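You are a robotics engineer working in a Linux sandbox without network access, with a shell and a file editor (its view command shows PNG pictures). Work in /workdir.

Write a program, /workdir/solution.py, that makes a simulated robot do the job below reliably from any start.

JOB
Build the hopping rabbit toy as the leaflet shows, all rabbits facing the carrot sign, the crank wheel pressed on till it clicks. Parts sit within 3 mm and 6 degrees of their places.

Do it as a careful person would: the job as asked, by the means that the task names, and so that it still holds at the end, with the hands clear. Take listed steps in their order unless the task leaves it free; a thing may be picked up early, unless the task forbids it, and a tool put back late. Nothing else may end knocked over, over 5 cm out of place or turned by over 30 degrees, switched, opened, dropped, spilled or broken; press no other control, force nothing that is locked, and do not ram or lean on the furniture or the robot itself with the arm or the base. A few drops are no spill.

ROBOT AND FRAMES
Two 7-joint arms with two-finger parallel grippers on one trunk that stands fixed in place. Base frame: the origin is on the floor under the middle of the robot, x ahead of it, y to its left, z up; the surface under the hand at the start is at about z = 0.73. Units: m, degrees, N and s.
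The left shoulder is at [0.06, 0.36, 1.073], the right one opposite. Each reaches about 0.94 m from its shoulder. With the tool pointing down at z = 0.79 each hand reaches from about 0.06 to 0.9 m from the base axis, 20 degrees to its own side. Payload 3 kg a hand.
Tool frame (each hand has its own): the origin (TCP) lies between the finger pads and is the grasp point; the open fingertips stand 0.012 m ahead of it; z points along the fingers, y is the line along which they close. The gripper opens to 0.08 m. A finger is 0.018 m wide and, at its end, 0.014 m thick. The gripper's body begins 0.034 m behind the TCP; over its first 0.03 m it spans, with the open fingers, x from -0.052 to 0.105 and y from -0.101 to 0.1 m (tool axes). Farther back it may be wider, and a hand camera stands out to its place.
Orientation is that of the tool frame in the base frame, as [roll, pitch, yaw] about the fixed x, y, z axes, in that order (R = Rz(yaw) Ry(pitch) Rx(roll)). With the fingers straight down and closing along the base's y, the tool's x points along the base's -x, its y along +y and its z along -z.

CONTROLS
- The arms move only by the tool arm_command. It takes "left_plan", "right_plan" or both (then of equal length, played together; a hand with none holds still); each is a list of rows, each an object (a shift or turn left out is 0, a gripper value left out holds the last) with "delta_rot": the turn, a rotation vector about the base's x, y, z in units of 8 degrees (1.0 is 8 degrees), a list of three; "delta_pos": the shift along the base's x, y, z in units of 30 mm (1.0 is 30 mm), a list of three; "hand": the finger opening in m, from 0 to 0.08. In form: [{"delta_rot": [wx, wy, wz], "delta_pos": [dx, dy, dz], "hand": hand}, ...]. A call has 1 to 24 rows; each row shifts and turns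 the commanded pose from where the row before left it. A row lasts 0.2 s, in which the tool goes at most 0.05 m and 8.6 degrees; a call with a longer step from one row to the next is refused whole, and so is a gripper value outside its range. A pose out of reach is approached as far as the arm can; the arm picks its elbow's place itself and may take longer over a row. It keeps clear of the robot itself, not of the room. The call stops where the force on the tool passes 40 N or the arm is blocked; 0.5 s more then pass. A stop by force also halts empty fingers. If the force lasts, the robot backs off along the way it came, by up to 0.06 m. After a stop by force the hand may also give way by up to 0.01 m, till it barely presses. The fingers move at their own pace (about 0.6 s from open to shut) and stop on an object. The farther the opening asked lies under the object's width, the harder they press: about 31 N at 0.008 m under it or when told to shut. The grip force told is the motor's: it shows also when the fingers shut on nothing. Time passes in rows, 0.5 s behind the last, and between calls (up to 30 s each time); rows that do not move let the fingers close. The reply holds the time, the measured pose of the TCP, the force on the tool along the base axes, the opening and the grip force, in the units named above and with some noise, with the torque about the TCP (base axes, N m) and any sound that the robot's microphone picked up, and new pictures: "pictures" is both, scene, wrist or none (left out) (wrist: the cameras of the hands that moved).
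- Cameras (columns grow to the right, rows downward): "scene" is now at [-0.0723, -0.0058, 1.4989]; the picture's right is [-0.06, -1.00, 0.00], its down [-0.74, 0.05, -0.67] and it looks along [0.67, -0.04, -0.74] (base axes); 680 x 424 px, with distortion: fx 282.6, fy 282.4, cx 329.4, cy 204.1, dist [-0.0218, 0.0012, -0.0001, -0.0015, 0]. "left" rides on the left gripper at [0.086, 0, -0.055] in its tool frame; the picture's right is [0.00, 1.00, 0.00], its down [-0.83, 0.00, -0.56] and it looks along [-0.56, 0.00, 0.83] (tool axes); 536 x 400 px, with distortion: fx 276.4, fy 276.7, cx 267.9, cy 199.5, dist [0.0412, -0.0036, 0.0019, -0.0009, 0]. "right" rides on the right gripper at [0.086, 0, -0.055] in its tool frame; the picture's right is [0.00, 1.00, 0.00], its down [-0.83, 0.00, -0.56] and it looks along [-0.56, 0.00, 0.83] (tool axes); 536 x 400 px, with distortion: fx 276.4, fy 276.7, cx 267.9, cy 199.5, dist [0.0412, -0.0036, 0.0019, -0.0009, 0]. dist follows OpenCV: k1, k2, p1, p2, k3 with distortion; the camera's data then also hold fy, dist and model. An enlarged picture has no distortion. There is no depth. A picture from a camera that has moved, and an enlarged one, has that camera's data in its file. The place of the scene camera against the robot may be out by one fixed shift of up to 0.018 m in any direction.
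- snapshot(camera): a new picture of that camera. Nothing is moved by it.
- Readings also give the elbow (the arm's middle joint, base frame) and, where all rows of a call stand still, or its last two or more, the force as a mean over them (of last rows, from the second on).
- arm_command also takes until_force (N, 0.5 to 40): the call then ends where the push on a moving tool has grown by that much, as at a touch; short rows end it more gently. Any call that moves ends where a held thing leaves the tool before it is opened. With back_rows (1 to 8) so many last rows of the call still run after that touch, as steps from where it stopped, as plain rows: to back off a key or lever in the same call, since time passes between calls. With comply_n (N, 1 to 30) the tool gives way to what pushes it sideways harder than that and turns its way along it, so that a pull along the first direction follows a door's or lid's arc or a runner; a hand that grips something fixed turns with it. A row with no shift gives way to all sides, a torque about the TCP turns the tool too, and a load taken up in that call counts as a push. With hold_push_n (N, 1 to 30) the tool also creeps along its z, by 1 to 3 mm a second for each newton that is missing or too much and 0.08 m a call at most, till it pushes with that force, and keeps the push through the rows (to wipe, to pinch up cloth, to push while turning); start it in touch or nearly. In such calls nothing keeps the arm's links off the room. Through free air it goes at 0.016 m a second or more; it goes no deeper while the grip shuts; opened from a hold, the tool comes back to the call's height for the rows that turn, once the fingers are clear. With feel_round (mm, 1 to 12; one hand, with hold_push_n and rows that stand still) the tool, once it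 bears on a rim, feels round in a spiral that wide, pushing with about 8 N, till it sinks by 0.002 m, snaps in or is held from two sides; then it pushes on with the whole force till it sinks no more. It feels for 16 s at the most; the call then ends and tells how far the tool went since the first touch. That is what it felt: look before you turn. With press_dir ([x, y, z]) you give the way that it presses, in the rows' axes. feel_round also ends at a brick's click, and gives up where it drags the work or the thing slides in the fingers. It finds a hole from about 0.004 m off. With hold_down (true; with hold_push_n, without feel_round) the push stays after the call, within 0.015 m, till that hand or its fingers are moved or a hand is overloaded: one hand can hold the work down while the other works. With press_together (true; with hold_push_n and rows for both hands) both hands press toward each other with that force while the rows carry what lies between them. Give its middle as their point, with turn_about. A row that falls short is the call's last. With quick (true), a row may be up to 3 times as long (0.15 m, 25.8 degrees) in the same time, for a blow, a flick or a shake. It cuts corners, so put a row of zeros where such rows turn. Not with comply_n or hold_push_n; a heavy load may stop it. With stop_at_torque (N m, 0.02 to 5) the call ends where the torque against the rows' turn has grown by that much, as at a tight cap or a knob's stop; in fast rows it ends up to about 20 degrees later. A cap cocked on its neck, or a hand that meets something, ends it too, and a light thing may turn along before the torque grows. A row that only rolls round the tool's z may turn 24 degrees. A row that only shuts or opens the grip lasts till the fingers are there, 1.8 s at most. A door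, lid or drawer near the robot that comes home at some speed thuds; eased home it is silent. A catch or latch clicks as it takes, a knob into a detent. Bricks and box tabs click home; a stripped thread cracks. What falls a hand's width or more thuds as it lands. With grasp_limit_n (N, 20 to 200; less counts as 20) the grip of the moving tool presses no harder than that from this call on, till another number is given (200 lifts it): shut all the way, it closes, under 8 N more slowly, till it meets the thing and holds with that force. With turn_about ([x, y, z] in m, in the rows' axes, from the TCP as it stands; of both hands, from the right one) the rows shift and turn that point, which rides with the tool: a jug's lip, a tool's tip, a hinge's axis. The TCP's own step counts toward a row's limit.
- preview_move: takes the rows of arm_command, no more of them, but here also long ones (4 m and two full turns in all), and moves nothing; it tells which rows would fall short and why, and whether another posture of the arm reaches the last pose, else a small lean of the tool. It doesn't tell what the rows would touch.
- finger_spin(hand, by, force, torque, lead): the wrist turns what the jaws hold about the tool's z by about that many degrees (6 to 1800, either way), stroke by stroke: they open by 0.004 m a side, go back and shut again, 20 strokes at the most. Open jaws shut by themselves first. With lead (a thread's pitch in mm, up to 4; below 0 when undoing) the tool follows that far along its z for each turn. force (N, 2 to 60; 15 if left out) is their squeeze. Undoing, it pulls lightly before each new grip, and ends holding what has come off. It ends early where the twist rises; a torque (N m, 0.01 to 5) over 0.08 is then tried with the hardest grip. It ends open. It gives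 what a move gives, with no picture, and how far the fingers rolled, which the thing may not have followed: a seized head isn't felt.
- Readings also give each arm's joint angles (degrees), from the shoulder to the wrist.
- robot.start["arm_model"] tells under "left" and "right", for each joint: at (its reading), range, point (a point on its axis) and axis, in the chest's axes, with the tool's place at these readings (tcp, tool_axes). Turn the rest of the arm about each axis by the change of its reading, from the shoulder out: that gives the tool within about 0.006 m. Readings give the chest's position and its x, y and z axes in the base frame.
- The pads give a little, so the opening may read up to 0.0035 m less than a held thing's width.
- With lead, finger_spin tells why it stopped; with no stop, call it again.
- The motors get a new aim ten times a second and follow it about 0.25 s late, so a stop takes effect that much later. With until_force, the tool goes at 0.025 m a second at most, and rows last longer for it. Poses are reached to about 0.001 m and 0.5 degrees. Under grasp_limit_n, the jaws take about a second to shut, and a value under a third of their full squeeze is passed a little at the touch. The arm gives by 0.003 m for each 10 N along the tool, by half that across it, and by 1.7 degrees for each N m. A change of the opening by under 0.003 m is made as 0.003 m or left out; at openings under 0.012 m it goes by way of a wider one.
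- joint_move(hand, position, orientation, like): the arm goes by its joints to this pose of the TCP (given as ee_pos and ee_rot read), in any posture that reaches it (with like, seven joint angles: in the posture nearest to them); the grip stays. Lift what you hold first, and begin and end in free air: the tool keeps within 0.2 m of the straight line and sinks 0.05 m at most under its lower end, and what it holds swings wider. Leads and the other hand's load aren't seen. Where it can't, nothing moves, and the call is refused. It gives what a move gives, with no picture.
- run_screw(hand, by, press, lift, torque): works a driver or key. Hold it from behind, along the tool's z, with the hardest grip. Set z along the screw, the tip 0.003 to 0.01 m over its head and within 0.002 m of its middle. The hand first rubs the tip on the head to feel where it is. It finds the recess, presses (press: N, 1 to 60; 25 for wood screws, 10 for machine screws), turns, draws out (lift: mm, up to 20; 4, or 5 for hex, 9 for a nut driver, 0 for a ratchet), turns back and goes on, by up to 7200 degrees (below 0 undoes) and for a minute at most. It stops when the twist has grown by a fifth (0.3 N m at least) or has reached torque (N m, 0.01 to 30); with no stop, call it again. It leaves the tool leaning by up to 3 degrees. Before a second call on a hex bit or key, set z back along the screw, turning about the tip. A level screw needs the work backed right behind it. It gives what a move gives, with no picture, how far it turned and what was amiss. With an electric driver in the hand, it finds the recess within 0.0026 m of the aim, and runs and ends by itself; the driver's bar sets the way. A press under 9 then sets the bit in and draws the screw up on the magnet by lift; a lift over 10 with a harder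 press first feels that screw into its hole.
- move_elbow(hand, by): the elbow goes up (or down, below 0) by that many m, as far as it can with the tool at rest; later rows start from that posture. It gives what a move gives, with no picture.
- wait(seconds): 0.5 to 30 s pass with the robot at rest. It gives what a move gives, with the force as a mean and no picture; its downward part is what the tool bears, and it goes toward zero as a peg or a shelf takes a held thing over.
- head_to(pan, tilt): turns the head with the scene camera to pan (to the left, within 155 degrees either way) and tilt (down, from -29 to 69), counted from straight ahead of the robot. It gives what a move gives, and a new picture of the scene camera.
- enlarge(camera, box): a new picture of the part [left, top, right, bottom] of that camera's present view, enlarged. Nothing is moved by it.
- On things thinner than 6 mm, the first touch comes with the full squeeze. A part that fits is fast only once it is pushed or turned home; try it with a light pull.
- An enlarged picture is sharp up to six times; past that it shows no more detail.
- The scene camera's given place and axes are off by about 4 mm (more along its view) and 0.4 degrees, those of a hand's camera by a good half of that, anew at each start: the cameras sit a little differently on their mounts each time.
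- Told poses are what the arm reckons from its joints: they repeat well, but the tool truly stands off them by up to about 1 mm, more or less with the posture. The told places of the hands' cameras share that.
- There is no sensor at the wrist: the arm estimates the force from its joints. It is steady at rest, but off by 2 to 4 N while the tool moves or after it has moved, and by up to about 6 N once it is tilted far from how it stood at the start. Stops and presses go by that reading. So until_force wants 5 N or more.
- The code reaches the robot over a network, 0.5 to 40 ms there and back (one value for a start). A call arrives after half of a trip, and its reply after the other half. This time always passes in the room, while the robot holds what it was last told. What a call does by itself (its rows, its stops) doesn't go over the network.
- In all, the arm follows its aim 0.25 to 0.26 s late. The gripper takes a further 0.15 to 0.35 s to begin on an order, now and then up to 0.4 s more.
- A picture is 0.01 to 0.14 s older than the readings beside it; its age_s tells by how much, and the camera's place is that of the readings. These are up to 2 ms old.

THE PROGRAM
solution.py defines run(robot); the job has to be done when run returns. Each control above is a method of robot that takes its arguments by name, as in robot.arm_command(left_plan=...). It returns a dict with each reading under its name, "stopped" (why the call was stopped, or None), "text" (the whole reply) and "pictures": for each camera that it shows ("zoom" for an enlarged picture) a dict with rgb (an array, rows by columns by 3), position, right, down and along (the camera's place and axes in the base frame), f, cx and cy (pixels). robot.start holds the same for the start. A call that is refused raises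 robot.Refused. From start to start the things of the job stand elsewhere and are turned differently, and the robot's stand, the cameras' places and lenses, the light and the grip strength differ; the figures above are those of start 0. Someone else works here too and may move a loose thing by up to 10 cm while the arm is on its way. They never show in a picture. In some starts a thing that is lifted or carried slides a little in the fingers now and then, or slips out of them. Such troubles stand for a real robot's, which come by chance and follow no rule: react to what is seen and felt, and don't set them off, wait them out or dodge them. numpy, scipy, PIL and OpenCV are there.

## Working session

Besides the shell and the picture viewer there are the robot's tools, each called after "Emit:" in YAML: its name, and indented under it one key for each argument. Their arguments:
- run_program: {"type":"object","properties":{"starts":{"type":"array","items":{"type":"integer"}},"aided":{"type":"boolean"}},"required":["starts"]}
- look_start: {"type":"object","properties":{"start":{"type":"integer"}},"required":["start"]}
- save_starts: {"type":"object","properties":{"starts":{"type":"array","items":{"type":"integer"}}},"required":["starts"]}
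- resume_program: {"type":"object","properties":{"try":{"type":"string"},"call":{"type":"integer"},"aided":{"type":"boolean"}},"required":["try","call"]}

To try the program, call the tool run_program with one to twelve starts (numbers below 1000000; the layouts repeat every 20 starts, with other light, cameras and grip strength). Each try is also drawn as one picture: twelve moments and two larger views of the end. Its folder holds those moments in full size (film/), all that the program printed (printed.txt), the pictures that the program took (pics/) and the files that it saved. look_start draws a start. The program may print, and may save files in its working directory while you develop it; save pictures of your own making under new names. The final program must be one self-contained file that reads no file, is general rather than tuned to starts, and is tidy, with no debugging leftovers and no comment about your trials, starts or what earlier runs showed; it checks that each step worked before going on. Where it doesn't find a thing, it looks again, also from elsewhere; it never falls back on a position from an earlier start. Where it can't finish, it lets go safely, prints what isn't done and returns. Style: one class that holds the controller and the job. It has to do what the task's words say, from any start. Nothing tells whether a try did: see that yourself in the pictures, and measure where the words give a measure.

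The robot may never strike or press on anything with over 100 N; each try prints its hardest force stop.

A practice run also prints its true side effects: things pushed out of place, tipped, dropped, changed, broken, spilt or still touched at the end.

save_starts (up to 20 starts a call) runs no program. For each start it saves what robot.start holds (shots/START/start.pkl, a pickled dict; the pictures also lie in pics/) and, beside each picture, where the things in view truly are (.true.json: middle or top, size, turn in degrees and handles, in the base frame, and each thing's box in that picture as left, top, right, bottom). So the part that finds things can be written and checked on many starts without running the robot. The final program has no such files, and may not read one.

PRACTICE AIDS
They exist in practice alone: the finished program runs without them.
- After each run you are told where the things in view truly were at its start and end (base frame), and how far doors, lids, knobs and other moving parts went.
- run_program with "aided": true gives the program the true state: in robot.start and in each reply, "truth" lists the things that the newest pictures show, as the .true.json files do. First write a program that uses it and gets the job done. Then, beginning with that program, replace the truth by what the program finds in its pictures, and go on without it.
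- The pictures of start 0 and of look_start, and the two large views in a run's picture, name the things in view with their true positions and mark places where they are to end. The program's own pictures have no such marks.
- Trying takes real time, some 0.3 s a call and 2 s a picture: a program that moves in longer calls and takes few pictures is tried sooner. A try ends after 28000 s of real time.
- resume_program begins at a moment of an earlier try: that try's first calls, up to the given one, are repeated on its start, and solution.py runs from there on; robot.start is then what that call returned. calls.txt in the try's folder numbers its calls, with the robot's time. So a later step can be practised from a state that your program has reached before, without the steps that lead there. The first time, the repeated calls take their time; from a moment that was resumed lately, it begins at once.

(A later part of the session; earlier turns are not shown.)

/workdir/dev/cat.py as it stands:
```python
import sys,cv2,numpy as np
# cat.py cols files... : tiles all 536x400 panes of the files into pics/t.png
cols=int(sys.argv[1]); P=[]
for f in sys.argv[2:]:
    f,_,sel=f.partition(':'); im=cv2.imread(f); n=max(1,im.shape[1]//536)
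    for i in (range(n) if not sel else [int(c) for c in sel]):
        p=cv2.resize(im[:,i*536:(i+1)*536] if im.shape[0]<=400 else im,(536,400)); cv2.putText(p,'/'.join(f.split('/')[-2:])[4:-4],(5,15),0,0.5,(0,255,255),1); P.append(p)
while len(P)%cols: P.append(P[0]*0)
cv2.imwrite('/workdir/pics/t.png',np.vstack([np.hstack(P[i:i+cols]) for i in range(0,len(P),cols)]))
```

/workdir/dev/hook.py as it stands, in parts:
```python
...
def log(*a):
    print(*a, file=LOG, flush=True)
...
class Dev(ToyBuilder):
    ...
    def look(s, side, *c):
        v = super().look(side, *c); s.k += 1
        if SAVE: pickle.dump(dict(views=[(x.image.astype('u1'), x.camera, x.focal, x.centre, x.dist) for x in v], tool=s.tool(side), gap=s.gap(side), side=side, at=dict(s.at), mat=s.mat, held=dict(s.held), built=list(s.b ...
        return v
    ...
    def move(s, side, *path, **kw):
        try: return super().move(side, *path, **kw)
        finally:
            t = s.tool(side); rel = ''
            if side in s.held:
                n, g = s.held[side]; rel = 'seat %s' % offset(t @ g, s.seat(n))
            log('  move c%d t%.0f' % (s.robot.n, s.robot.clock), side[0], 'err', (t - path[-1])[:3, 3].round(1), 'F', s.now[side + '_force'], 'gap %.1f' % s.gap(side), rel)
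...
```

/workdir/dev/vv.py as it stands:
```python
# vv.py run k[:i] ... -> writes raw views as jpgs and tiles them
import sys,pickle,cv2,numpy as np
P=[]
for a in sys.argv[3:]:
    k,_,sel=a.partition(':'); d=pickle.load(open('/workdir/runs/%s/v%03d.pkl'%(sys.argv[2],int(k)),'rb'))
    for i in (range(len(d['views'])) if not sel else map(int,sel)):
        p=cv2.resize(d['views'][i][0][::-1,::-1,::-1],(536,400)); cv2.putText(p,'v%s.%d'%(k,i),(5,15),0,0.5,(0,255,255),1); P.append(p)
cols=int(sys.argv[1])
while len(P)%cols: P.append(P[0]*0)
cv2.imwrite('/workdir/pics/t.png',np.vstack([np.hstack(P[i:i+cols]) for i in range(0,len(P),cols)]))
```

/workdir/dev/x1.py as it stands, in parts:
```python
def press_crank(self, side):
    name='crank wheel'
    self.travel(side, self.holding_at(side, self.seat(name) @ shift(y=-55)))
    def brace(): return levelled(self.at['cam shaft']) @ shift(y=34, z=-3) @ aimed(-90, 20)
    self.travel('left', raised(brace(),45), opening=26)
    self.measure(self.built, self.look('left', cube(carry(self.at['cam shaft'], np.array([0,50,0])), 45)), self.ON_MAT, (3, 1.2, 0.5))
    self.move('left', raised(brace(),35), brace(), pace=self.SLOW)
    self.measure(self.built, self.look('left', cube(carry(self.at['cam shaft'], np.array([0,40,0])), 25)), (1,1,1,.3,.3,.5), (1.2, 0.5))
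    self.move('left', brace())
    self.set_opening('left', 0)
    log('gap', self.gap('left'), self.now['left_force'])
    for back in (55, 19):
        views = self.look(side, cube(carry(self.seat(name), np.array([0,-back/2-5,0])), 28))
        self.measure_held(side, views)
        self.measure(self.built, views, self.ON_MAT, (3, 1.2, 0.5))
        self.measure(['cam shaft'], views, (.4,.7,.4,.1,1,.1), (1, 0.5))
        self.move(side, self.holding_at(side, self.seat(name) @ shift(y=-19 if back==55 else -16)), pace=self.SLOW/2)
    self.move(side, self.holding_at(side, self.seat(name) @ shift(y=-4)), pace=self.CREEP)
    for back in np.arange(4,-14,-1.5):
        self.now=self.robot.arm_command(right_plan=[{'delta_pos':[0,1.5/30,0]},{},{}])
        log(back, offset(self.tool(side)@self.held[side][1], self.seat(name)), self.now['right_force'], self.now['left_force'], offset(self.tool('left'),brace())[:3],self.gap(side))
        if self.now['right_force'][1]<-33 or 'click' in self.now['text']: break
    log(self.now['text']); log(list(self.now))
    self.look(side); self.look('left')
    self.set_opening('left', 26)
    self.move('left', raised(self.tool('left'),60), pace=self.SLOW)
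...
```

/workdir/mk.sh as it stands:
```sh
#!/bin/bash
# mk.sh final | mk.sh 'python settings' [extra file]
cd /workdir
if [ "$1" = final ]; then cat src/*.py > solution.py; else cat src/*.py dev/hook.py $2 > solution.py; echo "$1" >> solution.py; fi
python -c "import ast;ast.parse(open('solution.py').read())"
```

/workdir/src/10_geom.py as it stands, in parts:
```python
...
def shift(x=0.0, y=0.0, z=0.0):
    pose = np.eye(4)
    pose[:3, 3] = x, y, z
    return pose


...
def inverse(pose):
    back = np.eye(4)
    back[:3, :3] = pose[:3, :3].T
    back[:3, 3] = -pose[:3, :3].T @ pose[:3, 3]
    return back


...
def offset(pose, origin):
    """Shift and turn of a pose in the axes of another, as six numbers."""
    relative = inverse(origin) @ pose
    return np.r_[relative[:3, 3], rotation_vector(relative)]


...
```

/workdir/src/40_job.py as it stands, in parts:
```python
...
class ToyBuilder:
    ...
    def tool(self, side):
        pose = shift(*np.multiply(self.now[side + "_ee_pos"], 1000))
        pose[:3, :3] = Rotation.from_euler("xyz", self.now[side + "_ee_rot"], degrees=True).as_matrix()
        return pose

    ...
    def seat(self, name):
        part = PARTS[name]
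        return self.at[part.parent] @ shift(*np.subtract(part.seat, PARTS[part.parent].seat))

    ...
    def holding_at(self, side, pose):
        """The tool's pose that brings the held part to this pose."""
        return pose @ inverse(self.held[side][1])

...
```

```bash
cd /workdir && dev/lg 016_start0 200
```

```text
== crank wheel call 72 t 0
 grip crank wheel right lean 15 0
 move c73 t76 l err [-0.1 -0.8 0.3] F [1.1, -1.5, -1.3] gap 23.4 
 move c74 t81 r err [-0.3 -0.1 0.2] F [0.5, 0.9, -1.3] gap 65.1 
 v020 c76 crank wheel +0 moved [1.27 1.63 1.95 0.39 0.02 -0.02] match (0.85, 591) true [-0.5 2.1 1.2]
 move c77 t83 r err [0.5 -0.5 -0.] F [-1.3, -0.8, -1.4] gap 65.1 
 v021 c79 crank wheel +0 moved [0.17 0.22 -0.44 -0.13 -0.01 0.03] match (0.9, 653) true [-0.3 2.3 0.8]
 move c81 t87 r err [-0.6 0.2 -0.6] F [-1.6, 0.8, -0.2] gap 42.7 seat [10.19 -77.75 -4.48 -0.01 0.54 0.23]
 move c82 t89 r err [-0.3 0.3 0.1] F [-0.1, 0.8, -2.1] gap 42.7 seat [-0.27 -54.69 0.07 -0.11 0.06 -0.3]
 move c83 t94 l err [0. -0.4 0.] F [1.9, -1.4, -0.4] gap 26.6 
 v022 c84 plinth +3 moved [-1.12 0.09 -0.26 0.03 0.63 -0.04] match (0.85, 651) true [-1.6 1.5 -0.8]
 move c85 t96 l err [0.6 -0.1 0.3] F [0.9, -0.8, -1.4] gap 26.6 
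 v023 c87 plinth +3 moved [0.26 -0.13 1.14 -0.52 -0.13 0.04] match (0.59, 848) true [-1.3 1.4 0.3]
 move c88 t98 l err [-0.5 0.5 -0.9] F [1.6, -1.1, -2.0] gap 26.6 
gap 7.0 [1.8, -1.2, -2.1]
 v024 c91 crank wheel +0 HELD moved [-0. 0.54 -0.31 0.45 -0.01 -0.1] match (0.94, 422) true [-0.9 2.2 1.3]
 v024 c91 plinth +3 moved [0.03 0.18 -1.54 0.29 -0.37 -0.03] match (0.65, 389) true [-1.3 1.6 -1.2]
 v024 c91 cam shaft +0 moved [-0.01 -0.06 0.23 -0.03 0.01 0.] match (0.77, 101) true [0.1 1.1 -2.]
 move c92 t102 r err [-0.1 -0.3 0.] F [-1.7, 1.5, -1.0] gap 42.7 seat [-0.13 -19.29 0.05 0.08 -0.1 0.13]
 v025 c94 crank wheel +0 HELD moved [0.01 0.08 -0.01 0.18 -0.01 0.04] match (0.79, 249) true [-0.5 2.6 1.3]
 v025 c94 plinth +3 moved [0.2 -0.19 1.96 0.48 0.01 -0.46] match (0.73, 969) true [-1.2 1.3 0.7]
 v025 c94 cam shaft +0 moved [0.24 0.53 -0.12 0.01 -0.08 0.11] match (0.85, 250) true [0.5 1. -0.2]
 move c95 t103 r err [0.7 0. 0.4] F [-1.1, 0.8, -1.8] gap 42.7 seat [0.72 -16. 0.5 0.27 -0.04 0.02]
 move c96 t106 r err [-0.3 -0.1 0.5] F [2.1, 0.3, 1.8] gap 42.7 seat [-0.28 -4.09 0.44 -0.23 -0.14 -0.1]
4.0 [-0.48 -3.6 0.34 -0.23 -0.14 -0.1] [0.5, -0.4, 1.1] [2.1, -0.1, -1.2] [1.09 -0.95 0.32] 42.7
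2.5 [-0.6 -2.1 0.43 -0.23 -0.14 -0.1] [1.9, -0.9, 1.1] [2.4, 0.9, -1.2] [1.16 -0.65 0.19] 42.7
1.0 [-0.41 -0.59 0.42 -0.23 -0.14 -0.1] [-0.2, -1.2, 1.7] [2.5, 0.9, -1.3] [1.16 -0.65 0.19] 42.7
-0.5 [-0.23 0.7 0.44 -0.13 -0.14 -0.1] [0.1, -3.5, 2.0] [2.0, 2.1, -1.4] [1.69 -0.56 0.21] 42.7
-2.0 [-0.51 1.2 0.54 -0.13 -0.14 -0.2] [1.1, -3.9, 1.8] [1.8, 3.4, -1.0] [2.41 -0.37 -0.16] 42.7
-3.5 [-0.41 1.6 0.53 -0.13 -0.14 -0.2] [0.3, -5.1, 2.0] [2.2, 3.8, -1.2] [2.83 -0.17 -0.2] 42.7
-5.0 [-0.52 2.4 0.63 -0.13 -0.14 -0.2] [-0.2, -5.9, 1.0] [2.4, 4.9, -0.8] [3.29 -0.28 -0.37] 42.7
-6.5 [-0.43 3.1 0.63 -0.13 -0.14 -0.2] [-1.2, -7.9, 1.1] [2.3, 6.1, -1.1] [3.8 -0.08 -0.45] 42.7
-8.0 [-0.23 3.81 0.72 -0.13 -0.14 -0.2] [-1.6, -10.2, 1.7] [2.5, 7.3, -1.1] [4.27 0.11 -0.62] 42.7
-9.5 [0.26 4.41 0.62 -0.13 -0.14 -0.2] [-2.7, -11.9, 3.3] [2.5, 8.2, -0.9] [4.74 0.21 -0.79] 42.7
-11.0 [0.28 5.01 0.69 -0.24 -0.14 -0.3] [-0.6, -12.7, 1.2] [2.5, 9.3, -1.2] [5.81 0.4 -1.08] 42.7
-12.5 [0.39 5.51 0.69 -0.24 -0.14 -0.4] [-0.6, -13.9, 1.1] [2.1, 10.1, -1.0] [6.19 0.49 -1.21] 42.7
clock: 119.2
left_ee_pos: [0.6755, -0.0078, 0.8026]
left_ee_rot: [-180.0, 19.9, 89.7]
left_force: [2.1, 10.1, -1.0]
left_mean force: [2.12, 9.98, -0.97]
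left_torque: [-0.06, 0.3, -0.11]
left_finger_gap: 0.007
left_grip_force: 30.4
left_joint angles: [14.3, 48.3, 16.6, 92.9, 10.8, 32.1, -74.3]
left_elbow: [0.334, 0.266, 1.2239]
right_ee_pos: [0.6737, -0.1671, 0.8053]
right_ee_rot: [179.5, -14.4, 89.2]
right_force: [-0.6, -13.9, 1.1]
right_mean force: [-0.77, -13.87, 1.6]
right_torque: [-0.02, -0.14, 0.16]
right_finger_gap: 0.0427
right_grip_force: 31.0
right_joint angles: [12.0, 37.4, 4.2, 108.1, 21.4, 32.0, 88.1]
right_elbow: [0.31, -0.301, 1.2739]
right joints allow a turn about the tool's z of: [40.0, -350.0]
chest position: [0.0, 0.0, 1.0731]
chest axes: [[1.0, 0.0, 0.0001], [0.0, 1.0, 0.0001], [-0.0001, -0.0001, 1.0]]
head pan, tilt: [-3.6, 47.8]
['stopped', 'text', 'clock', 'left_ee_pos', 'left_ee_rot', 'left_force', 'left_mean force', 'left_torque', 'left_finger_gap', 'left_grip_force', 'left_joint angles', 'left_elbow', 'right_ee_pos', 'rig
 move c112 t123 l err [-1.2 -3.5 0.2] F [2.2, -0.6, -2.2] gap 26.2 
 move c114 t127 r err [-0.1 1.7 -1.8] F [0.0, 1.5, -0.9] gap 58.8 
 v028 c116 crank wheel +0 moved [-0.09 -1.46 0.85 1.1 -0.06 0.06] match (0.94, 108) true [-0.7 2.6 1.]
== seated crank wheel [-1.04 11.84 1.33 0.97 -0.2 -0.04]
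== deck call 116 t 127
SystemError: stop
```

View /workdir/runs/016_start0/film.png

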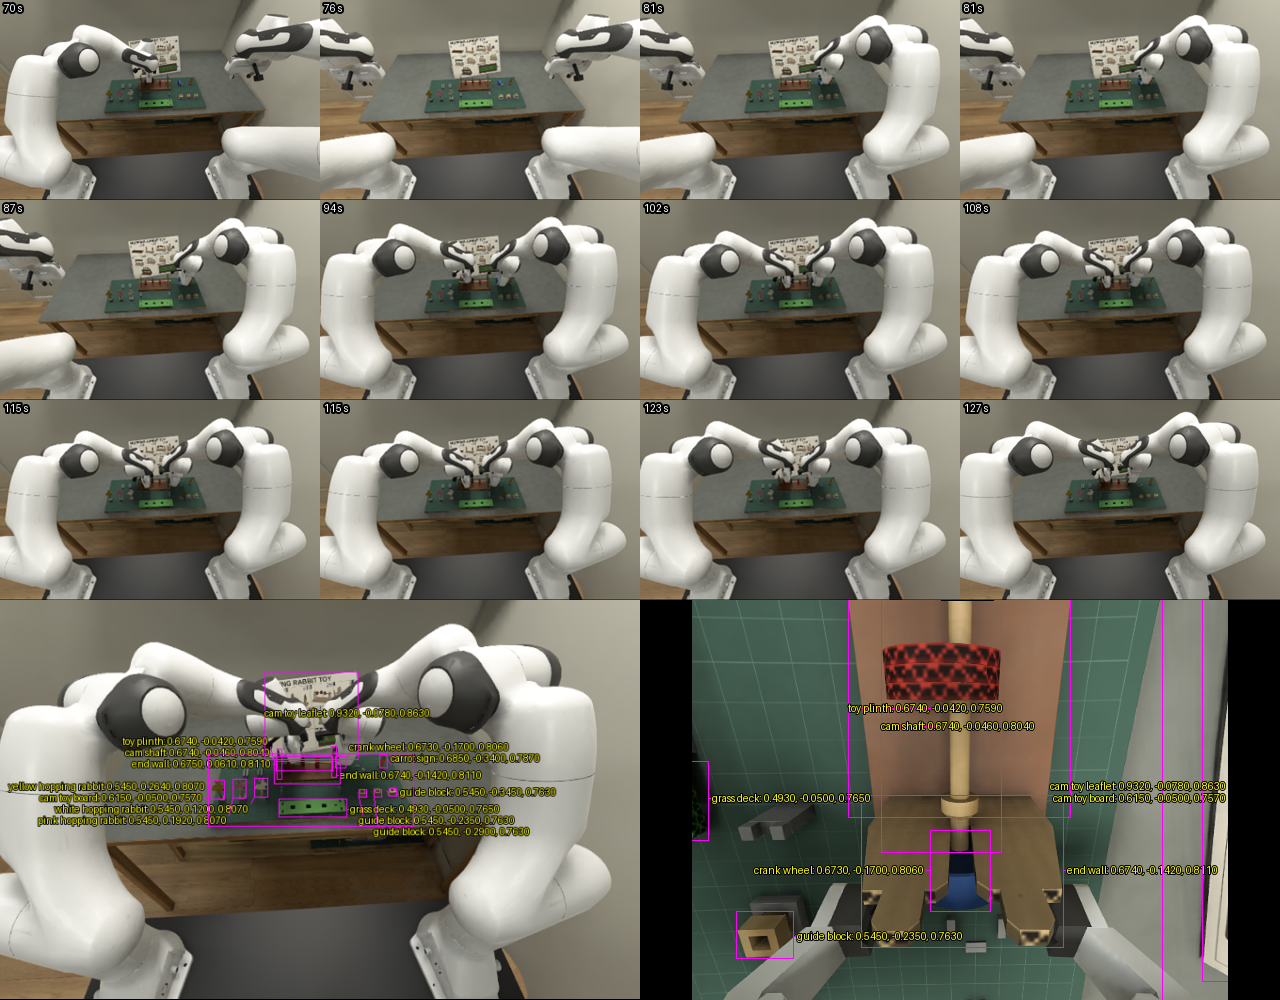

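```bash
cd /workdir && python - <<'E'
s=open('dev/x1.py').read()
a=s.index("    for back in np.arange"); b=s.index("    self.look(side); self.look('left')")
s=s[:a]+'''    self.move(side, self.holding_at(side, self.seat(name) @ shift(y=-1)), pace=self.CREEP)
    keys=set(self.now); k=0
    for k in range(1,14):
        self.now=self.robot.arm_command(right_plan=[{'delta_pos':[0,1/30,0]}]*2+[{},{}],left_plan=[{'delta_pos':[0,-1/30,0]}]*2+[{},{}])
        log(k, offset(self.tool(side)@self.held[side][1], self.seat(name)), self.now['right_force'], self.now['left_force'], offset(self.tool('left')@inverse(brace())@self.at['cam shaft'],self.at['cam shaft']),set(self.now)-keys)
        if self.now['right_force'][1]<-33 or 'click' in self.now['text']: break
    log([l for l in self.now['text'].split('\\n') if not l.startswith(('left','right','chest'))])
    self.look(side)
    self.now=self.robot.arm_command(right_plan=[{'delta_pos':[0,-2/30,0]}]*k+[{},{}],left_plan=[{'delta_pos':[0,2/30,0]}]*k+[{},{}])
    log(k, offset(self.tool(side)@self.held[side][1], self.seat(name)), self.now['right_force'], self.now['left_force'])
'''+s[b:]
open('dev/x1.py','w').write(s)
E
./mk.sh "STOP='deck'; RESUME='/workdir/runs/013_start0/state_71.pkl'" dev/x1.py
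```

```text
(no output)
```

Emit:
resume_program:
  try: "runs/013_start0"
  call: 71
  aided: true

```text
start 0: the program ran to its end; ended at 138 s after 49 calls; force stops 0; side effects: none; picture: runs/017_start0/film.png
truly, at the start (base frame, m): end wall middle [0.685, 0.14, 0.804], turned -90.0 degrees; end wall middle [0.685, 0.195, 0.804], turned -90.0 degrees; cam shaft middle [0.57, -0.057, 0.779], turned -146.0 degrees; grass deck middle [0.493, -0.05, 0.765], turned -90.0 degrees; guide block middle [0.545, -0.235, 0.763], turned -90.0 degrees; white hopping rabbit middle [0.545, 0.12, 0.807], turned -90.0 degrees; guide block middle [0.545, -0.29, 0.763], turned -90.0 degrees; pink hopping rabbit middle [0.545, 0.192, 0.807], turned -90.0 degrees; guide block middle [0.545, -0.345, 0.763], turned -90.0 degrees; yellow hopping rabbit middle [0.545, 0.264, 0.807], turned -90.0 degrees; carrot sign middle [0.685, -0.34, 0.787], turned -90.0 degrees; crank wheel middle [0.685, -0.259, 0.772], turned 163.0 degrees; toy plinth middle [0.675, -0.05, 0.759], turned -90.0 degrees; cam toy board middle [0.615, -0.05, 0.757], turned -90.0 degrees; cam toy leaflet middle [0.932, -0.078, 0.863], turned -78.0 degrees
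truly, at the end (base frame, m): end wall middle [0.676, -0.151, 0.811], turned -90.0 degrees; end wall middle [0.676, 0.048, 0.811], turned -90.0 degrees; cam shaft middle [0.677, -0.058, 0.804], turned 0.0 degrees; grass deck middle [0.493, -0.05, 0.765], turned -90.0 degrees; guide block middle [0.545, -0.235, 0.763], turned -90.0 degrees; white hopping rabbit middle [0.545, 0.12, 0.807], turned -90.0 degrees; guide block middle [0.545, -0.29, 0.763], turned -90.0 degrees; pink hopping rabbit middle [0.545, 0.192, 0.807], turned -90.0 degrees; guide block middle [0.545, -0.345, 0.763], turned -90.0 degrees; yellow hopping rabbit middle [0.545, 0.264, 0.807], turned -90.0 degrees; carrot sign middle [0.685, -0.34, 0.787], turned -90.0 degrees; crank wheel middle [0.72, -0.204, 0.769], turned 180.0 degrees; toy plinth middle [0.676, -0.052, 0.759], turned -90.0 degrees; cam toy board middle [0.615, -0.05, 0.757], turned -90.0 degrees; cam toy leaflet middle [0.932, -0.078, 0.863], turned -78.0 degrees
ENDED Setback('the crank wheel is not where it should be')
built 4 calls 120 clock 138.2
```

```bash
cd /workdir && dev/lg 017_start0 220 | tail -n +17
```

```text
 v024 c91 plinth +3 moved [0.62 0.17 -0.22 0.5 0.28 -0.22] match (0.57, 401) true [-0.4 1.6 -0.]
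 v024 c91 cam shaft +0 moved [0.02 -0.03 0.08 -0.01 -0.01 0.01] match (0.84, 101) true [0.6 0.9 0.]
 move c92 t102 r err [0.9 -0.4 0.6] F [-0.1, 0.3, -0.2] gap 43.0 seat [0.79 -19.43 0.65 0.24 -0.22 0.3]
 v025 c94 crank wheel +0 HELD moved [-0.01 0.26 0.1 0.32 -0.01 0.09] match (0.84, 253) true [-0.3 2.5 1.]
 v025 c94 plinth +3 moved [-0.66 -0.49 0.23 0.08 -0.02 -0.44] match (0.71, 965) true [-1.1 1.1 0.2]
 v025 c94 cam shaft +0 moved [0.87 0.43 -0.24 0.02 -0. 0.13] match (0.7, 259) true [0.7 0.8 0.]
 move c95 t104 r err [0. -0. 0.3] F [0.2, 1.8, -2.0] gap 43.0 seat [0.04 -16.01 0.25 -0.14 0.08 -0.13]
 move c96 t106 r err [0.6 -4.4 0.3] F [0.3, -8.3, 0.0] gap 43.0 seat [0.7 -8.4 0.33 -0.14 -0.01 -0.36]
 move c97 t108 r err [1.1 -4.3 0.1] F [0.8, -17.1, 0.2] gap 43.0 seat [1.27 -5.32 0.22 0.36 -0.11 -0.38]
1 [1.4 -4.81 0.3 0.26 -0.02 -0.55] [0.9, -21.3, -0.9] [-0.3, 16.4, 0.8] [1.33 8.05 0.9 -0. 0.1 0.48] {"left joints allow a turn about the tool's z of"}
2 [1.73 -5.31 0.11 0.26 -0.11 -0.68] [0.8, -24.5, 0.5] [-0.8, 19.9, 0.8] [1.69 7.54 0.74 0.1 0.1 0.58] {"left joints allow a turn about the tool's z of"}
3 [2.09 -4.8 0.06 0.06 -0.11 -0.48] [2.4, -28.4, -1.1] [-1.7, 23.9, 1.7] [2.09 7.95 0.84 0.1 0.1 0.58] {"left joints allow a turn about the tool's z of"}
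4 [1.44 -0.21 -0.76 0.06 -0.01 -0.45] [2.0, -21.7, -1.9] [0.1, 22.6, 1.4] [2.04 4.15 1.15 0.1 0. 0.62] {"left joints allow a turn about the tool's z of"}
5 [1.73 0.69 -1.36 0.06 -0.01 -0.45] [1.9, -24.3, -2.3] [-0.8, 23.5, 2.9] [2.34 2.85 1.1 0.2 0.1 0.58] {"left joints allow a turn about the tool's z of"}
6 [1.95 1. -0.96 0.06 -0.02 -0.55] [1.1, -25.1, -1.8] [-1.1, 25.5, 2.5] [2.35 1.65 1.07 0.1 0.1 0.58] {"left joints allow a turn about the tool's z of"}
7 [2.44 1.8 -0.86 0.06 -0.11 -0.58] [-0.3, -29.1, -1.5] [0.0, 28.7, 3.0] [2.51 1.75 1.01 0.2 0.1 0.68] {"left joints allow a turn about the tool's z of"}
8 [1.4 8.8 0.39 -0.04 -0.21 -0.3] [0.1, -24.2, 0.5] [-0.8, 28.2, 0.9] [1.86 -3.97 1.05 0.5 0.19 0.65] {"left joints allow a turn about the tool's z of"}
 !! call 106 arm_command stopped in row 2 (right hand): the held thing left the tool; the commanded pose is now the measured one None []
9 [0.67 10.31 -1.73 -0.54 -0.01 -0.16] [-0.2, -1.4, -1.9] [-0.9, -0.5, -0.8] [1.82 -3.67 0.95 0.5 0.29 0.42] {"left joints allow a turn about the tool's z of", 'stopped in row 2 (right hand)'}
10 [1.47 10.12 -1.75 -0.64 -0.01 -0.16] [2.5, -3.6, -2.4] [-1.8, 3.4, 0.0] [2.74 -4.27 0.65 0.5 0.19 0.45] {"left joints allow a turn about the tool's z of"}
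11 [2.09 9.82 -1.84 -0.64 -0.01 -0.26] [2.1, -7.7, -2.3] [-2.2, 7.0, 0.4] [3.54 -4.16 0.96 0.5 0.19 0.45] {"left joints allow a turn about the tool's z of"}
12 [2.12 9.82 -1.84 -0.64 -0.01 -0.36] [2.3, -11.2, -2.3] [-2.2, 10.9, 0.7] [3.64 -4.16 0.9 0.6 0.19 0.45] {"left joints allow a turn about the tool's z of"}
13 [2.62 9.63 -1.86 -0.74 -0.01 -0.36] [2.0, -15.5, -2.8] [-2.2, 14.3, 0.8] [4.3 -4.25 0.7 0.6 0.19 0.55] {"left joints allow a turn about the tool's z of"}
['clock: 124.8', 'head pan, tilt: [-3.6, 47.8]']
13 [-1.47 3.58 -1.77 -0.34 0.09 0.37] [0.9, 22.9, -2.1] [-0.6, -23.0, -0.6]
 move c116 t133 l err [0.8 9.6 -4.] F [1.1, -20.0, -8.2] gap 25.9 
 move c118 t138 r err [-0.1 -15.5 -7.] F [-0.9, 0.3, -2.2] gap 58.8 
 v029 c120 crank wheel +0 moved [0. 0. 0. 0. 0. 0.] match None true [-45.4 26.1 38.6]
<run_path>.Setback: the crank wheel is not where it should be
```

```bash
cd /workdir && dev/lg 017_start0 220 | head -17; R=runs/017_start0; python dev/cat.py 3 $R/m024_cam_shaft.jpg:1 $R/m024_crank_wheel.jpg:1 $R/m025_cam_shaft.jpg:1 $R/m025_crank_wheel.jpg:1 $R/m025_plinth.jpg:01 runs/016_start0/m025_cam_shaft.jpg:1 runs/016_start0/m025_crank_wheel.jpg:1 runs/016_start0/m024_crank_wheel.jpg:1
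```

```text
== crank wheel call 72 t 0
 grip crank wheel right lean 15 0
 move c73 t76 l err [-0.1 -0.8 0.3] F [1.1, -1.5, -1.3] gap 23.4 
 move c74 t81 r err [-0.3 -0.1 0.2] F [0.5, 0.9, -1.3] gap 65.1 
 v020 c76 crank wheel +0 moved [1.27 1.63 1.95 0.39 0.02 -0.02] match (0.85, 591) true [-0.5 2.1 1.2]
 move c77 t83 r err [0.6 0.2 -0.5] F [-1.7, -0.5, -1.2] gap 65.1 
 v021 c79 crank wheel +0 moved [0.17 0.22 -0.48 -0.14 0.02 0.01] match (0.92, 661) true [-0.3 2.3 0.8]
 move c81 t87 r err [-0.4 -0.3 0.4] F [-1.8, 0.1, -0.1] gap 43.0 seat [10.49 -77.55 -3.98 -0.01 0.54 0.23]
 move c82 t89 r err [-0.3 -0.3 -0.4] F [-0.7, 0.9, -2.3] gap 43.0 seat [-0.27 -55.29 -0.43 -0.11 -0.04 -0.32]
 move c83 t94 l err [-0.4 -0.6 0.1] F [2.1, -1.5, -0.4] gap 26.6 
 v022 c84 plinth +3 moved [-0.93 -0.12 -0.24 -0.02 0.58 0.04] match (0.84, 655) true [-1.4 1.3 -0.8]
 move c85 t96 l err [0.5 0.2 -0.6] F [0.9, -0.3, -1.0] gap 26.6 
 v023 c87 plinth +3 moved [0.29 0.18 1.02 -0.36 -0.1 0.07] match (0.57, 845) true [-1.1 1.5 0.2]
 move c88 t98 l err [0.3 0.1 0.4] F [0.9, -1.0, -0.5] gap 26.6 
gap 7.0 [1.0, -1.0, -0.3]
 v024 c91 crank wheel +0 HELD moved [0. -0.17 0.25 0.47 -0.01 -0.03] match (0.96, 411) true [-0.5 2.4 1.]
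 v024 c91 plinth +3 moved [0.62 0.17 -0.22 0.5 0.28 -0.22] match (0.57, 401) true [-0.4 1.6 -0.]
```

View /workdir/pics/t.png

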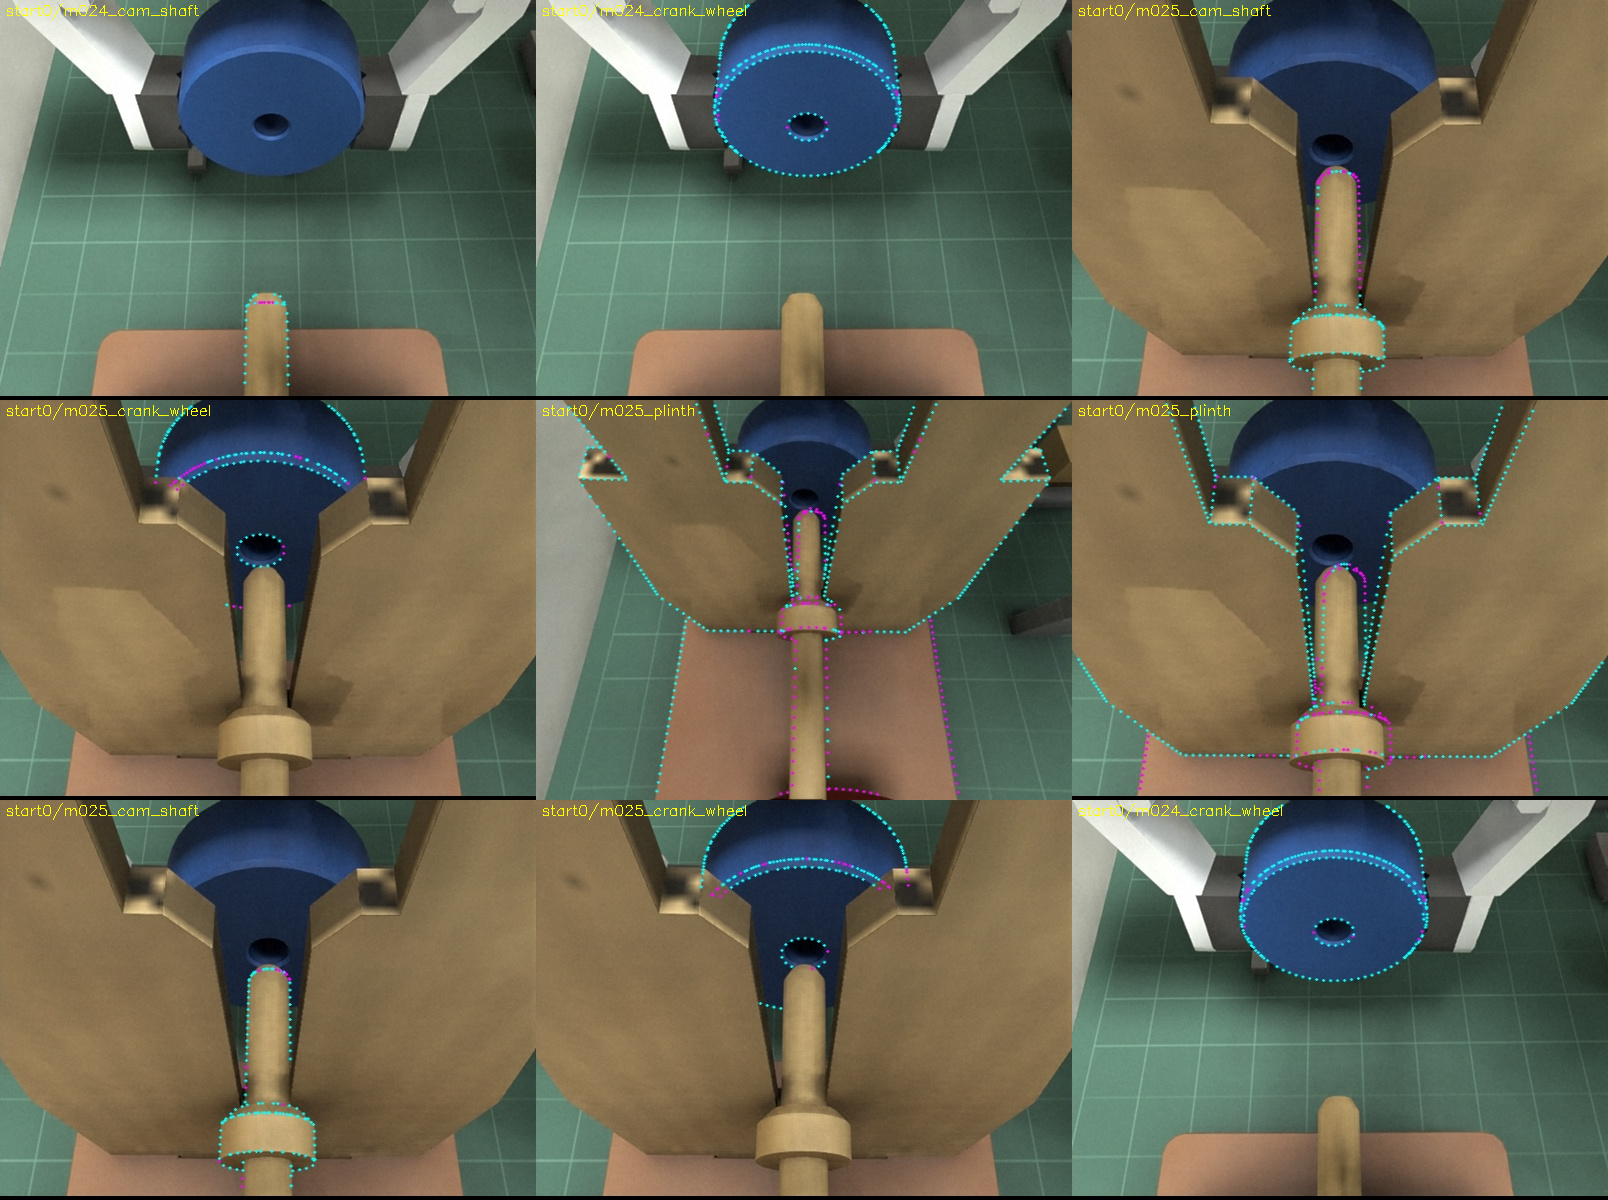

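```bash
cd /workdir && tail -22 runs/017_start0/calls.txt | cut -c1-200; python dev/vv.py 3 017_start0 26 27 28; ls runs/017_start0/film
```

```text
99 110.4 s arm_command
100 111.7 s arm_command
101 113.0 s arm_command
102 114.4 s arm_command
103 115.7 s arm_command
104 117.0 s arm_command
105 118.3 s arm_command
106 119.5 s arm_command
107 120.8 s arm_command
108 122.2 s arm_command
109 123.5 s arm_command
110 124.8 s arm_command
111 124.8 s snapshot
112 128.4 s arm_command
113 128.4 s snapshot
114 128.4 s snapshot
115 131.1 s arm_command
116 133.2 s arm_command
117 136.5 s arm_command
118 138.2 s arm_command
119 138.2 s snapshot
120 138.3 s enlarge
00_70s.png
01_76s.png
02_81s.png
03_87s.png
04_94s.png
05_99s.png
06_106s.png
07_112s.png
08_118s.png
09_125s.png
10_133s.png
11_138s.png
```

View /workdir/pics/t.png

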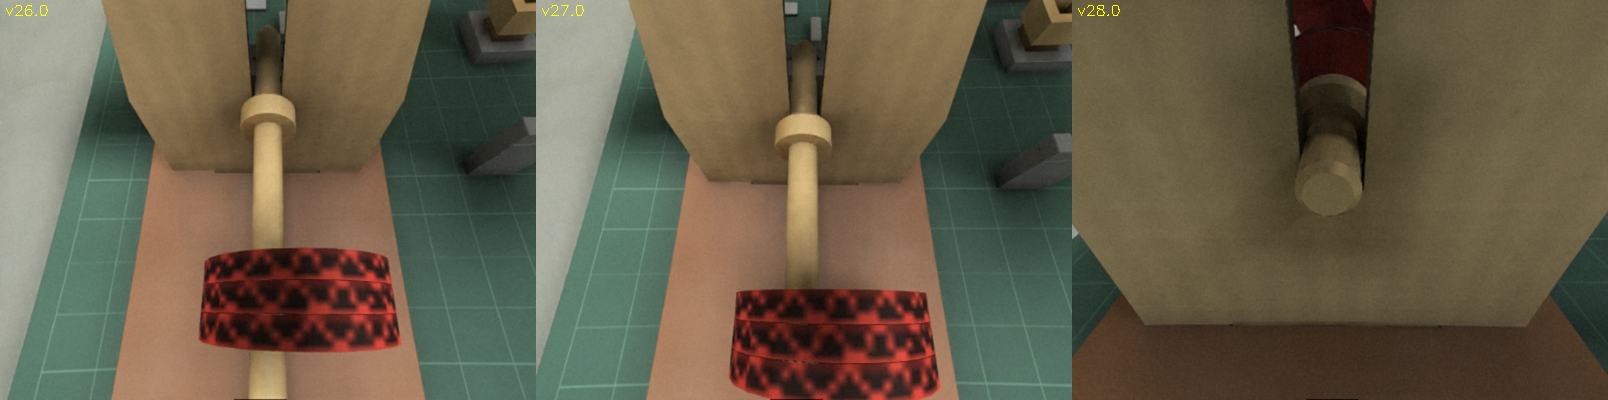

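```bash
cd /workdir && cat dev/pfit.py dev/m2.py dev/m3.py; dev/lg 013_start0 150 | grep -v move\ c
```

```text
exec(open('dev/vis.py').read())
def epts(thing,pose,view,others,spacing=4.0):
    eye = view.camera[:3, 3]
    sight = unit(carry(inverse(pose), eye) - thing.ends.mean(1))
    facing = np.einsum("efk,ek->ef", thing.normals, sight); front = facing >= 0
    drawn = np.nonzero((front[:, 0] != front[:, 1]) | (thing.sharp & (facing.min(1) >= 0)))[0]
    ends = thing.ends[drawn]
    pixels, depth = project(view, carry(pose, ends))
    length = np.linalg.norm(pixels[:, 1] - pixels[:, 0], axis=1) * (depth.max(1) > 10)
    total = np.r_[0, np.cumsum(np.minimum(length, 4000))]
    marks = np.arange(spacing / 2, total[-1], spacing)
    edge = np.searchsorted(total, marks) - 1
    part = (marks - total[edge]) / np.diff(total)[edge]
    run = ends[edge, 1] - ends[edge, 0]
    points = ends[edge, 0] + run * part[:, None]
    pixels, depth = project(view, carry(pose, points))
    keep = in_frame(view, pixels, 4) & (depth > 20)
    keep[keep] = in_sight(carry(pose, points[keep]), eye, [(thing, pose), *others, *view.scene])
    tangent = unit(project(view, carry(pose, points[keep] + 0.05 * unit(run[keep])))[0] - pixels[keep])
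    return points[keep], tangent[:, ::-1] * [1, -1], drawn[edge[keep]], part[keep]
def pfit(make,p0,sig,groups,spans=(3,2,1.2,0.8,0.5,0.5),verbose=True):
    """make(p,tag)->shape ; groups: list of dict(pose, spread, views=[(view,tag)], others)"""
    names=list(p0); p=np.array([p0[k] for k in names],float); pp=p.copy(); s=np.array([sig.get(k,2.0) for k in names]); n=len(p)
    for g in groups: g['prior']=g['pose'].copy()
    N=n+6*len(groups)
    for span in spans:
        J=[];PL=[];ST=[];RE=[]; cache={}
        for gi,g in enumerate(groups):
            for view,tag in g['views']:
                if tag not in cache:
                    th=make(dict(zip(names,p)),tag); cache[tag]=th,[(make(dict(zip(names,p+0.01*np.eye(n)[k])),tag).ends-th.ends)/0.01 for k in range(n)]
                th,D=cache[tag]
                pts,nor,e,part=epts(th,g['pose'],view,g.get('others',()))
                if not len(pts): continue
                pix,dep=project(view,carry(g['pose'],pts)); reach=float(np.clip(span*view.focal[0]/np.median(dep),2,40))
                pl,st=edges_near(view,pix,nor,reach); sl=pixel_slopes(view,g['pose'],pts,nor)
                j=np.zeros((len(pts),N)); j[:,n+6*gi:n+6*gi+6]=sl
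                for k in range(n): j[:,k]=((D[k][e,0]*(1-part[:,None])+D[k][e,1]*part[:,None])*sl[:,:3]).sum(1)
                J.append(j);PL.append(pl);ST.append(st);RE.append(np.full(len(pts),reach))
        J,PL,ST,RE=map(np.concatenate,(J,PL,ST,RE)); trust=ST/(ST+6)
        K=np.diag(np.r_[s,np.concatenate([g['spread'] for g in groups])]**-2.0)
        away=np.r_[p-pp,np.concatenate([offset(g['pose'],g['prior']) for g in groups])]; ch=np.zeros(N)
        for share in np.geomspace(0.8,0.15,12):
            sc=np.maximum(RE*share,0.6)[:,None]; miss=PL-(J@ch)[:,None]; w=trust/(1+(miss/sc)**2)**2; c=np.arange(len(miss)),w.argmax(1)
            W=J.T*w[c]/(sc[:,0]**2); H=W@J+K; ch=np.linalg.solve(H,W@PL[c]-K@away)
        p+=ch[:n]
        for gi,g in enumerate(groups): g['pose']=g['pose']@step(ch[n+6*gi:n+6*gi+6])
    miss=abs(PL-(J@ch)[:,None]); sd=np.sqrt(np.diag(np.linalg.inv(H)))
    if verbose:
        print('match',((miss<1.2)&(ST>0)).any(1).mean().round(3),len(miss)); print({k:(round(float(v),2),round(float(e),2)) for k,v,e in zip(names,p,sd)})
        for g in groups: print('  ',offset(g['pose'],g['prior']))
    return dict(zip(names,p))
exec(open('dev/pfit.py').read())
B=shift(615,-50,750); r='runs/005_start0/'
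def crank(p,tag):
    R=p['R'];T=p['T'];c=p['c']
    return shape(prism(circle(R,sides=48),-T+c,-c,ALONG_Y),prism(circle(R,sides=48),-c,0,ALONG_Y,holes=[circle(p['h'])],taper=(1,1-c/R)),prism(circle(R,sides=48),-T,-T+c,ALONG_Y,taper=(1-c/R,1)),prism(circle(p['hr'],0,p['hz']),-p['L']+1,-T,ALONG_Y),prism(circle(p['hr'],0,p['hz']),-p['L'],-p['L']+1,ALONG_Y,taper=(.8,1)))
G=[dict(pose=B@shift(70,-188.5,22),spread=np.array([2,3,2,.3,1,.3]),views=[(mkview(load(r+n)),0)],others=[(HOLDERS,B)]) for n in ('e0','e1','f0','f1')]
p=pfit(crank,dict(R=21.5,T=17,c=.9,h=5,hr=5,hz=-14,L=39),dict(c=.001,R=.001,h=.001),G,spans=(5,3,2,1.2,.8,.5,.5))
p=pfit(crank,p,dict(c=.1,R=.001,h=.1),G,spans=(.5,.4,.3))
ims=[draw(g['views'][0][0],[(crank(p,0),g['pose'])],1.25) for g in G[1::2]]
def deck(p,tag):
    return shape(prism(rounded(58,228,p['r']),0,10,holes=([rectangle(p['sx'],p['sy'],x,y) for x in (p['X'],-p['X']) for y in (p['Y'],-p['Y'])]+[rectangle(p['h'],p['h'],0,p['y%d'%i]) for i in range(3)]+[rectangle(p['cx'],p['cy'],0,p['cY'])])))
G=[dict(pose=B@shift(-122,0,10),spread=np.array([2,3,2,.3,.3,.3]),views=[(mkview(load(r+n)),0) for n in ns],others=[(HOLDERS,B)]) for ns in (('c0','c3','c4'),('h0','h1','h2','h3','h4'))]
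p=pfit(deck,dict(r=4,sx=12.6,sy=5.6,X=17,Y=100,h=16.4,y0=66,y1=12,y2=-42,cx=5.4,cy=10.4,cY=-82),{},G)
ims+=[draw(G[0]['views'][1][0],[(deck(p,0),G[0]['pose'])],1.25)]
def plinth(p,tag):
    return shape(prism(rounded(100,250,p['r']),0,18,holes=[rectangle(p['sx'],p['sy'],0,y) for y in (p['Y'],-p['Y'])]))
G=[dict(pose=B@shift(60,0,0),spread=np.array([2,3,2,.3,.3,.3]),views=[(mkview(load(r+n)),0) for n in ns],others=[(HOLDERS,B),(SHAFT,B@shift(-45,0,30))]) for ns in (('c0','c1','c2'),('h0','h1','h2','h3','h4'),('g0','g1','g2','g3'),('b0','b1','b2','b3'),('f0',))]
p=pfit(plinth,dict(r=6,sx=44.5,sy=5.5,Y=100),{},G)
ims+=[draw(G[1]['views'][1][0],[(plinth(p,0),G[1]['pose'])],1.25)]
def wall(p,tag):
    return shape(prism(mirrored([(p['a'],0),(p['b'],p['c']),(p['b'],p['d']),(40,p['d']),(40,p['e']),(p['f'],p['g']),(p['h'],p['g']),(p['h'],p['i']),(p['j'],108),(p['k'],108),(p['l'],p['i']),(p['l'],p['g']),(p['m'],p['g']),(p['n'],p['o']),(p['n'],p['q'])]),-p['t']/2,p['t']/2,ALONG_Y))
G=[dict(pose=B@shift(70,y,0),spread=np.array([2,3,2,.3,.3,.3]),views=[(mkview(load(r+n)),0) for n in ns],others=[(HOLDERS,B),(WALL,B@shift(70,435-y,0))]) for y in (190,245) for ns in (('a0','a1','a2'),('g0','g1','g2','g3'),('b0','b1','b2','b3'))]
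p=pfit(wall,dict(a=19.5,b=22,c=3.5,d=11,e=51,f=29,g=93,h=23,i=104.5,j=20.5,k=13.5,l=11,m=7.8,n=4.3,o=89,q=45,t=5),{},G)
ims+=[draw(G[k]['views'][1][0],[(wall(p,0),G[k]['pose'])],1.25) for k in (1,2)]
sheet(ims,3,'pics/t.png')
exec(open('dev/pfit.py').read())
def toolpose(rep,h):
    T=np.eye(4); T[:3,:3]=Rotation.from_euler('xyz',rep[h+'_ee_rot'],degrees=True).as_matrix(); T[:3,3]=np.array(rep[h+'_ee_pos'])*1000; return T
def merge(items):
    return shape(*[b._replace(frame=p@b.frame,centre=carry(p,b.centre)) for t,p in items for b in t.prisms])
KIT=merge([(P.shape,shift(*P.home)) for P in PARTS.values()]+[(MAT,np.eye(4))])
def pads(p,g):
    L=[]; g=g or p['g']
    for s in (1,-1):
        y=lambda w:s*(g/2+w)
        L+=[[(p['xf'],y(4),p['zt']),(p['xf'],y(p['w1']-.5),p['zt'])],[(p['xf'],y(p['w1']),p['zt']),(p['xf'],y(p['w2']),p['zb'])],
            [(p['xf'],y(1),p['zb']),(p['xf'],y(p['w4']-.5),p['zb'])],[(p['xf'],y(p['w3']),p['zt']),(p['xf'],y(p['w4']),p['zb'])],
            [(p['xb'],y(1),p['zt']),(p['xb'],y(6),p['zt'])]]
    return shape(lines=L)
G=[];ims=[]
for st in (3,11,25,47):
    r='runs/011_start%d/'%st; I=load(r+'info'); B=shift(*(I['B']*1000+[0,0,750]))
    for h in ('left','right'):
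        T=toolpose(I['last'],h); v=mkview(load(r+h+'_open'))
        F=fit(KIT,B,[v],[3,3,3,1,1,1],[(HOLDERS,B)],spans=(8,4,2,1,1))
        C=B@inverse(F.pose)@v.camera; M=inverse(v.camera)@C
        0 and print(st,h,'told mount',offset(v.camera,T),'err',offset(C,v.camera),round(F.match,2),F.samples,I['last'][h+'_finger_gap'])
        v2=mkview(load(r+h+'_shut')); N=inverse(T)@v2.camera; 0 and print('    ',offset(v2.camera,T),offset(v.camera,v2.camera),offset(mkview(load(r+h+'_o2')).camera,v2.camera))
        F=fit(KIT,B,[v2],[3,3,3,1,1,1],[(HOLDERS,B)],spans=(8,4,2,1,1)); M=inverse(v2.camera)@B@inverse(F.pose)@v2.camera; 0 and print('    err2',offset(M,np.eye(4)))
        G.append(dict(pose=np.eye(4),spread=np.array([1,1,1,.1,.1,.1]),views=[(mkview(load(r+h+'_'+n))._replace(camera=N@M),g) for n,g in (('o1',80),('o2',80),('s1',0))]))
        if st==3: ims.append(draw(v,[(KIT,F.pose)],1.25))
p=pfit(pads,dict(xf=9,xb=-9,zt=-5.3,zb=10.1,w1=9.9,w2=9.9,w3=14.8,w4=14.7,g=-3),dict(xf=.02,xb=5,zt=5,zb=5),G,spans=(3,2,1,.5,.3,.2,.2))
for v,g in G[0]['views']+G[7]['views'][1:2]: ims.append(draw(v,[(pads(p,g),G[0 if len(ims)<5 else 7]['pose'])],1.25,1.5))
sheet(ims,3,'pics/t.png')
calib left [-0.57 -3.41 0.68 0.04 -0.1 -0.18] 0.97
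calib right [-1.01 -1.41 -0.5 -0.02 0.02 -0.12] 0.97
== right wall call 9 t 2
 grip right wall left lean 0 0
 v005 c13 right wall +0 moved [0.91 0.61 0.18 0.03 0.03 0.04] match (0.93, 202) true [-0.5 0.8 -0.4]
 v006 c16 right wall +0 moved [0.39 -0.05 -0.44 -0.03 0.08 -0.] match (0.93, 185) true [-0. 0.8 -0.8]
 v007 c21 right wall +0 HELD moved [-0.71 0.01 -0.64 -0.06 0.64 -0.06] match (0.89, 167) true [-0.2 0.4 -0.9]
 v007 c21 plinth +0 moved [0.95 0.57 0.02 0.05 -0. 0.09] match (1.0, 235) true [-0.6 0.8 -0.6]
 v008 c24 right wall +0 HELD moved [-0.29 -0.02 0.14 -0.05 0. 0.12] match (0.89, 171) true [0.1 -0. -0.9]
 v008 c24 plinth +0 moved [0.12 -0.11 0.26 -0.02 -0.08 -0.03] match (1.0, 237) true [-0.5 0.7 -0.3]
 v009 c31 right wall +0 moved [-0.1 0.14 0.12 0.02 0.14 -0.01] match (0.9, 203) true [0. 0.8 -0.5]
== seated right wall [0.57 0.1 -0.18 -0.03 0.06 0.34]
== left wall call 31 t 27
 grip left wall left lean 0 0
 v010 c34 left wall +0 moved [0.56 0.36 0.47 0.01 0.01 -0.03] match (0.93, 204) true [-0.8 0.5 -0.1]
 v011 c37 left wall +0 moved [0.6 0.16 -0.38 -0.01 0.12 0.03] match (0.96, 183) true [-0.1 0.7 -0.5]
 v012 c42 left wall +0 HELD moved [0.22 -0.03 -0.44 -0.07 0.22 -0.07] match (0.93, 166) true [0.4 0.1 -1.5]
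 v012 c42 plinth +1 moved [0.49 -0.06 -0.48 -0.07 -0.02 0.03] match (0.96, 236) true [-0. 0.6 -0.8]
 v013 c45 left wall +0 HELD moved [-0.05 0.02 0.03 0. 0.01 0.02] match (0.92, 171) true [-0.4 0.7 -1.1]
 v013 c45 plinth +1 moved [-0.32 0.16 0.19 -0.02 -0.08 -0.] match (0.99, 239) true [-0.4 0.8 -0.6]
 v014 c52 left wall +0 moved [-0.04 0.16 0.14 0.08 0.31 -0.2] match (0.92, 207) true [-0.4 0.1 -0.3]
== seated left wall [1.14 0.34 0.38 0.06 0.13 -0.09]
== cam shaft call 52 t 47
 grip cam shaft left lean 0 0
 v015 c54 cam shaft +0 moved [1.56 0.76 0.77 0. -0. 0.11] match (0.9, 230) true [-0. 1.1 -0.6]
 v016 c57 cam shaft +0 moved [0.26 0.2 0.59 0.07 0.03 -0.] match (0.83, 450) true [0.2 1.3 0.]
 v017 c62 cam shaft +0 HELD moved [-0.08 0.35 0.3 0.23 0.18 -0.1] match (0.82, 351) true [-0.4 1.3 -0.7]
 v017 c62 plinth +2 moved [0.97 0.81 0.16 0.03 -0.12 0.26] match (0.78, 242) true [-0.4 1.6 -0.4]
 v018 c65 cam shaft +0 HELD moved [0.04 -0.05 0.09 -0.07 0.06 0.01] match (0.79, 396) true [-0.5 1.3 -0.7]
 v018 c65 plinth +2 moved [-0.07 -0.17 -0.14 -0.01 -0.34 -0.33] match (0.87, 317) true [-0.5 1.4 -0.6]
 v019 c71 cam shaft +0 moved [-0.11 -0.04 -0.59 -0.04 0.02 0.08] match (0.93, 164) true [-0.2 0.8 -0.6]
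== seated cam shaft [-0.07 0.4 -0.26 0.04 0.2 -0.17]
== crank wheel call 71 t 70
SystemError: stop
```

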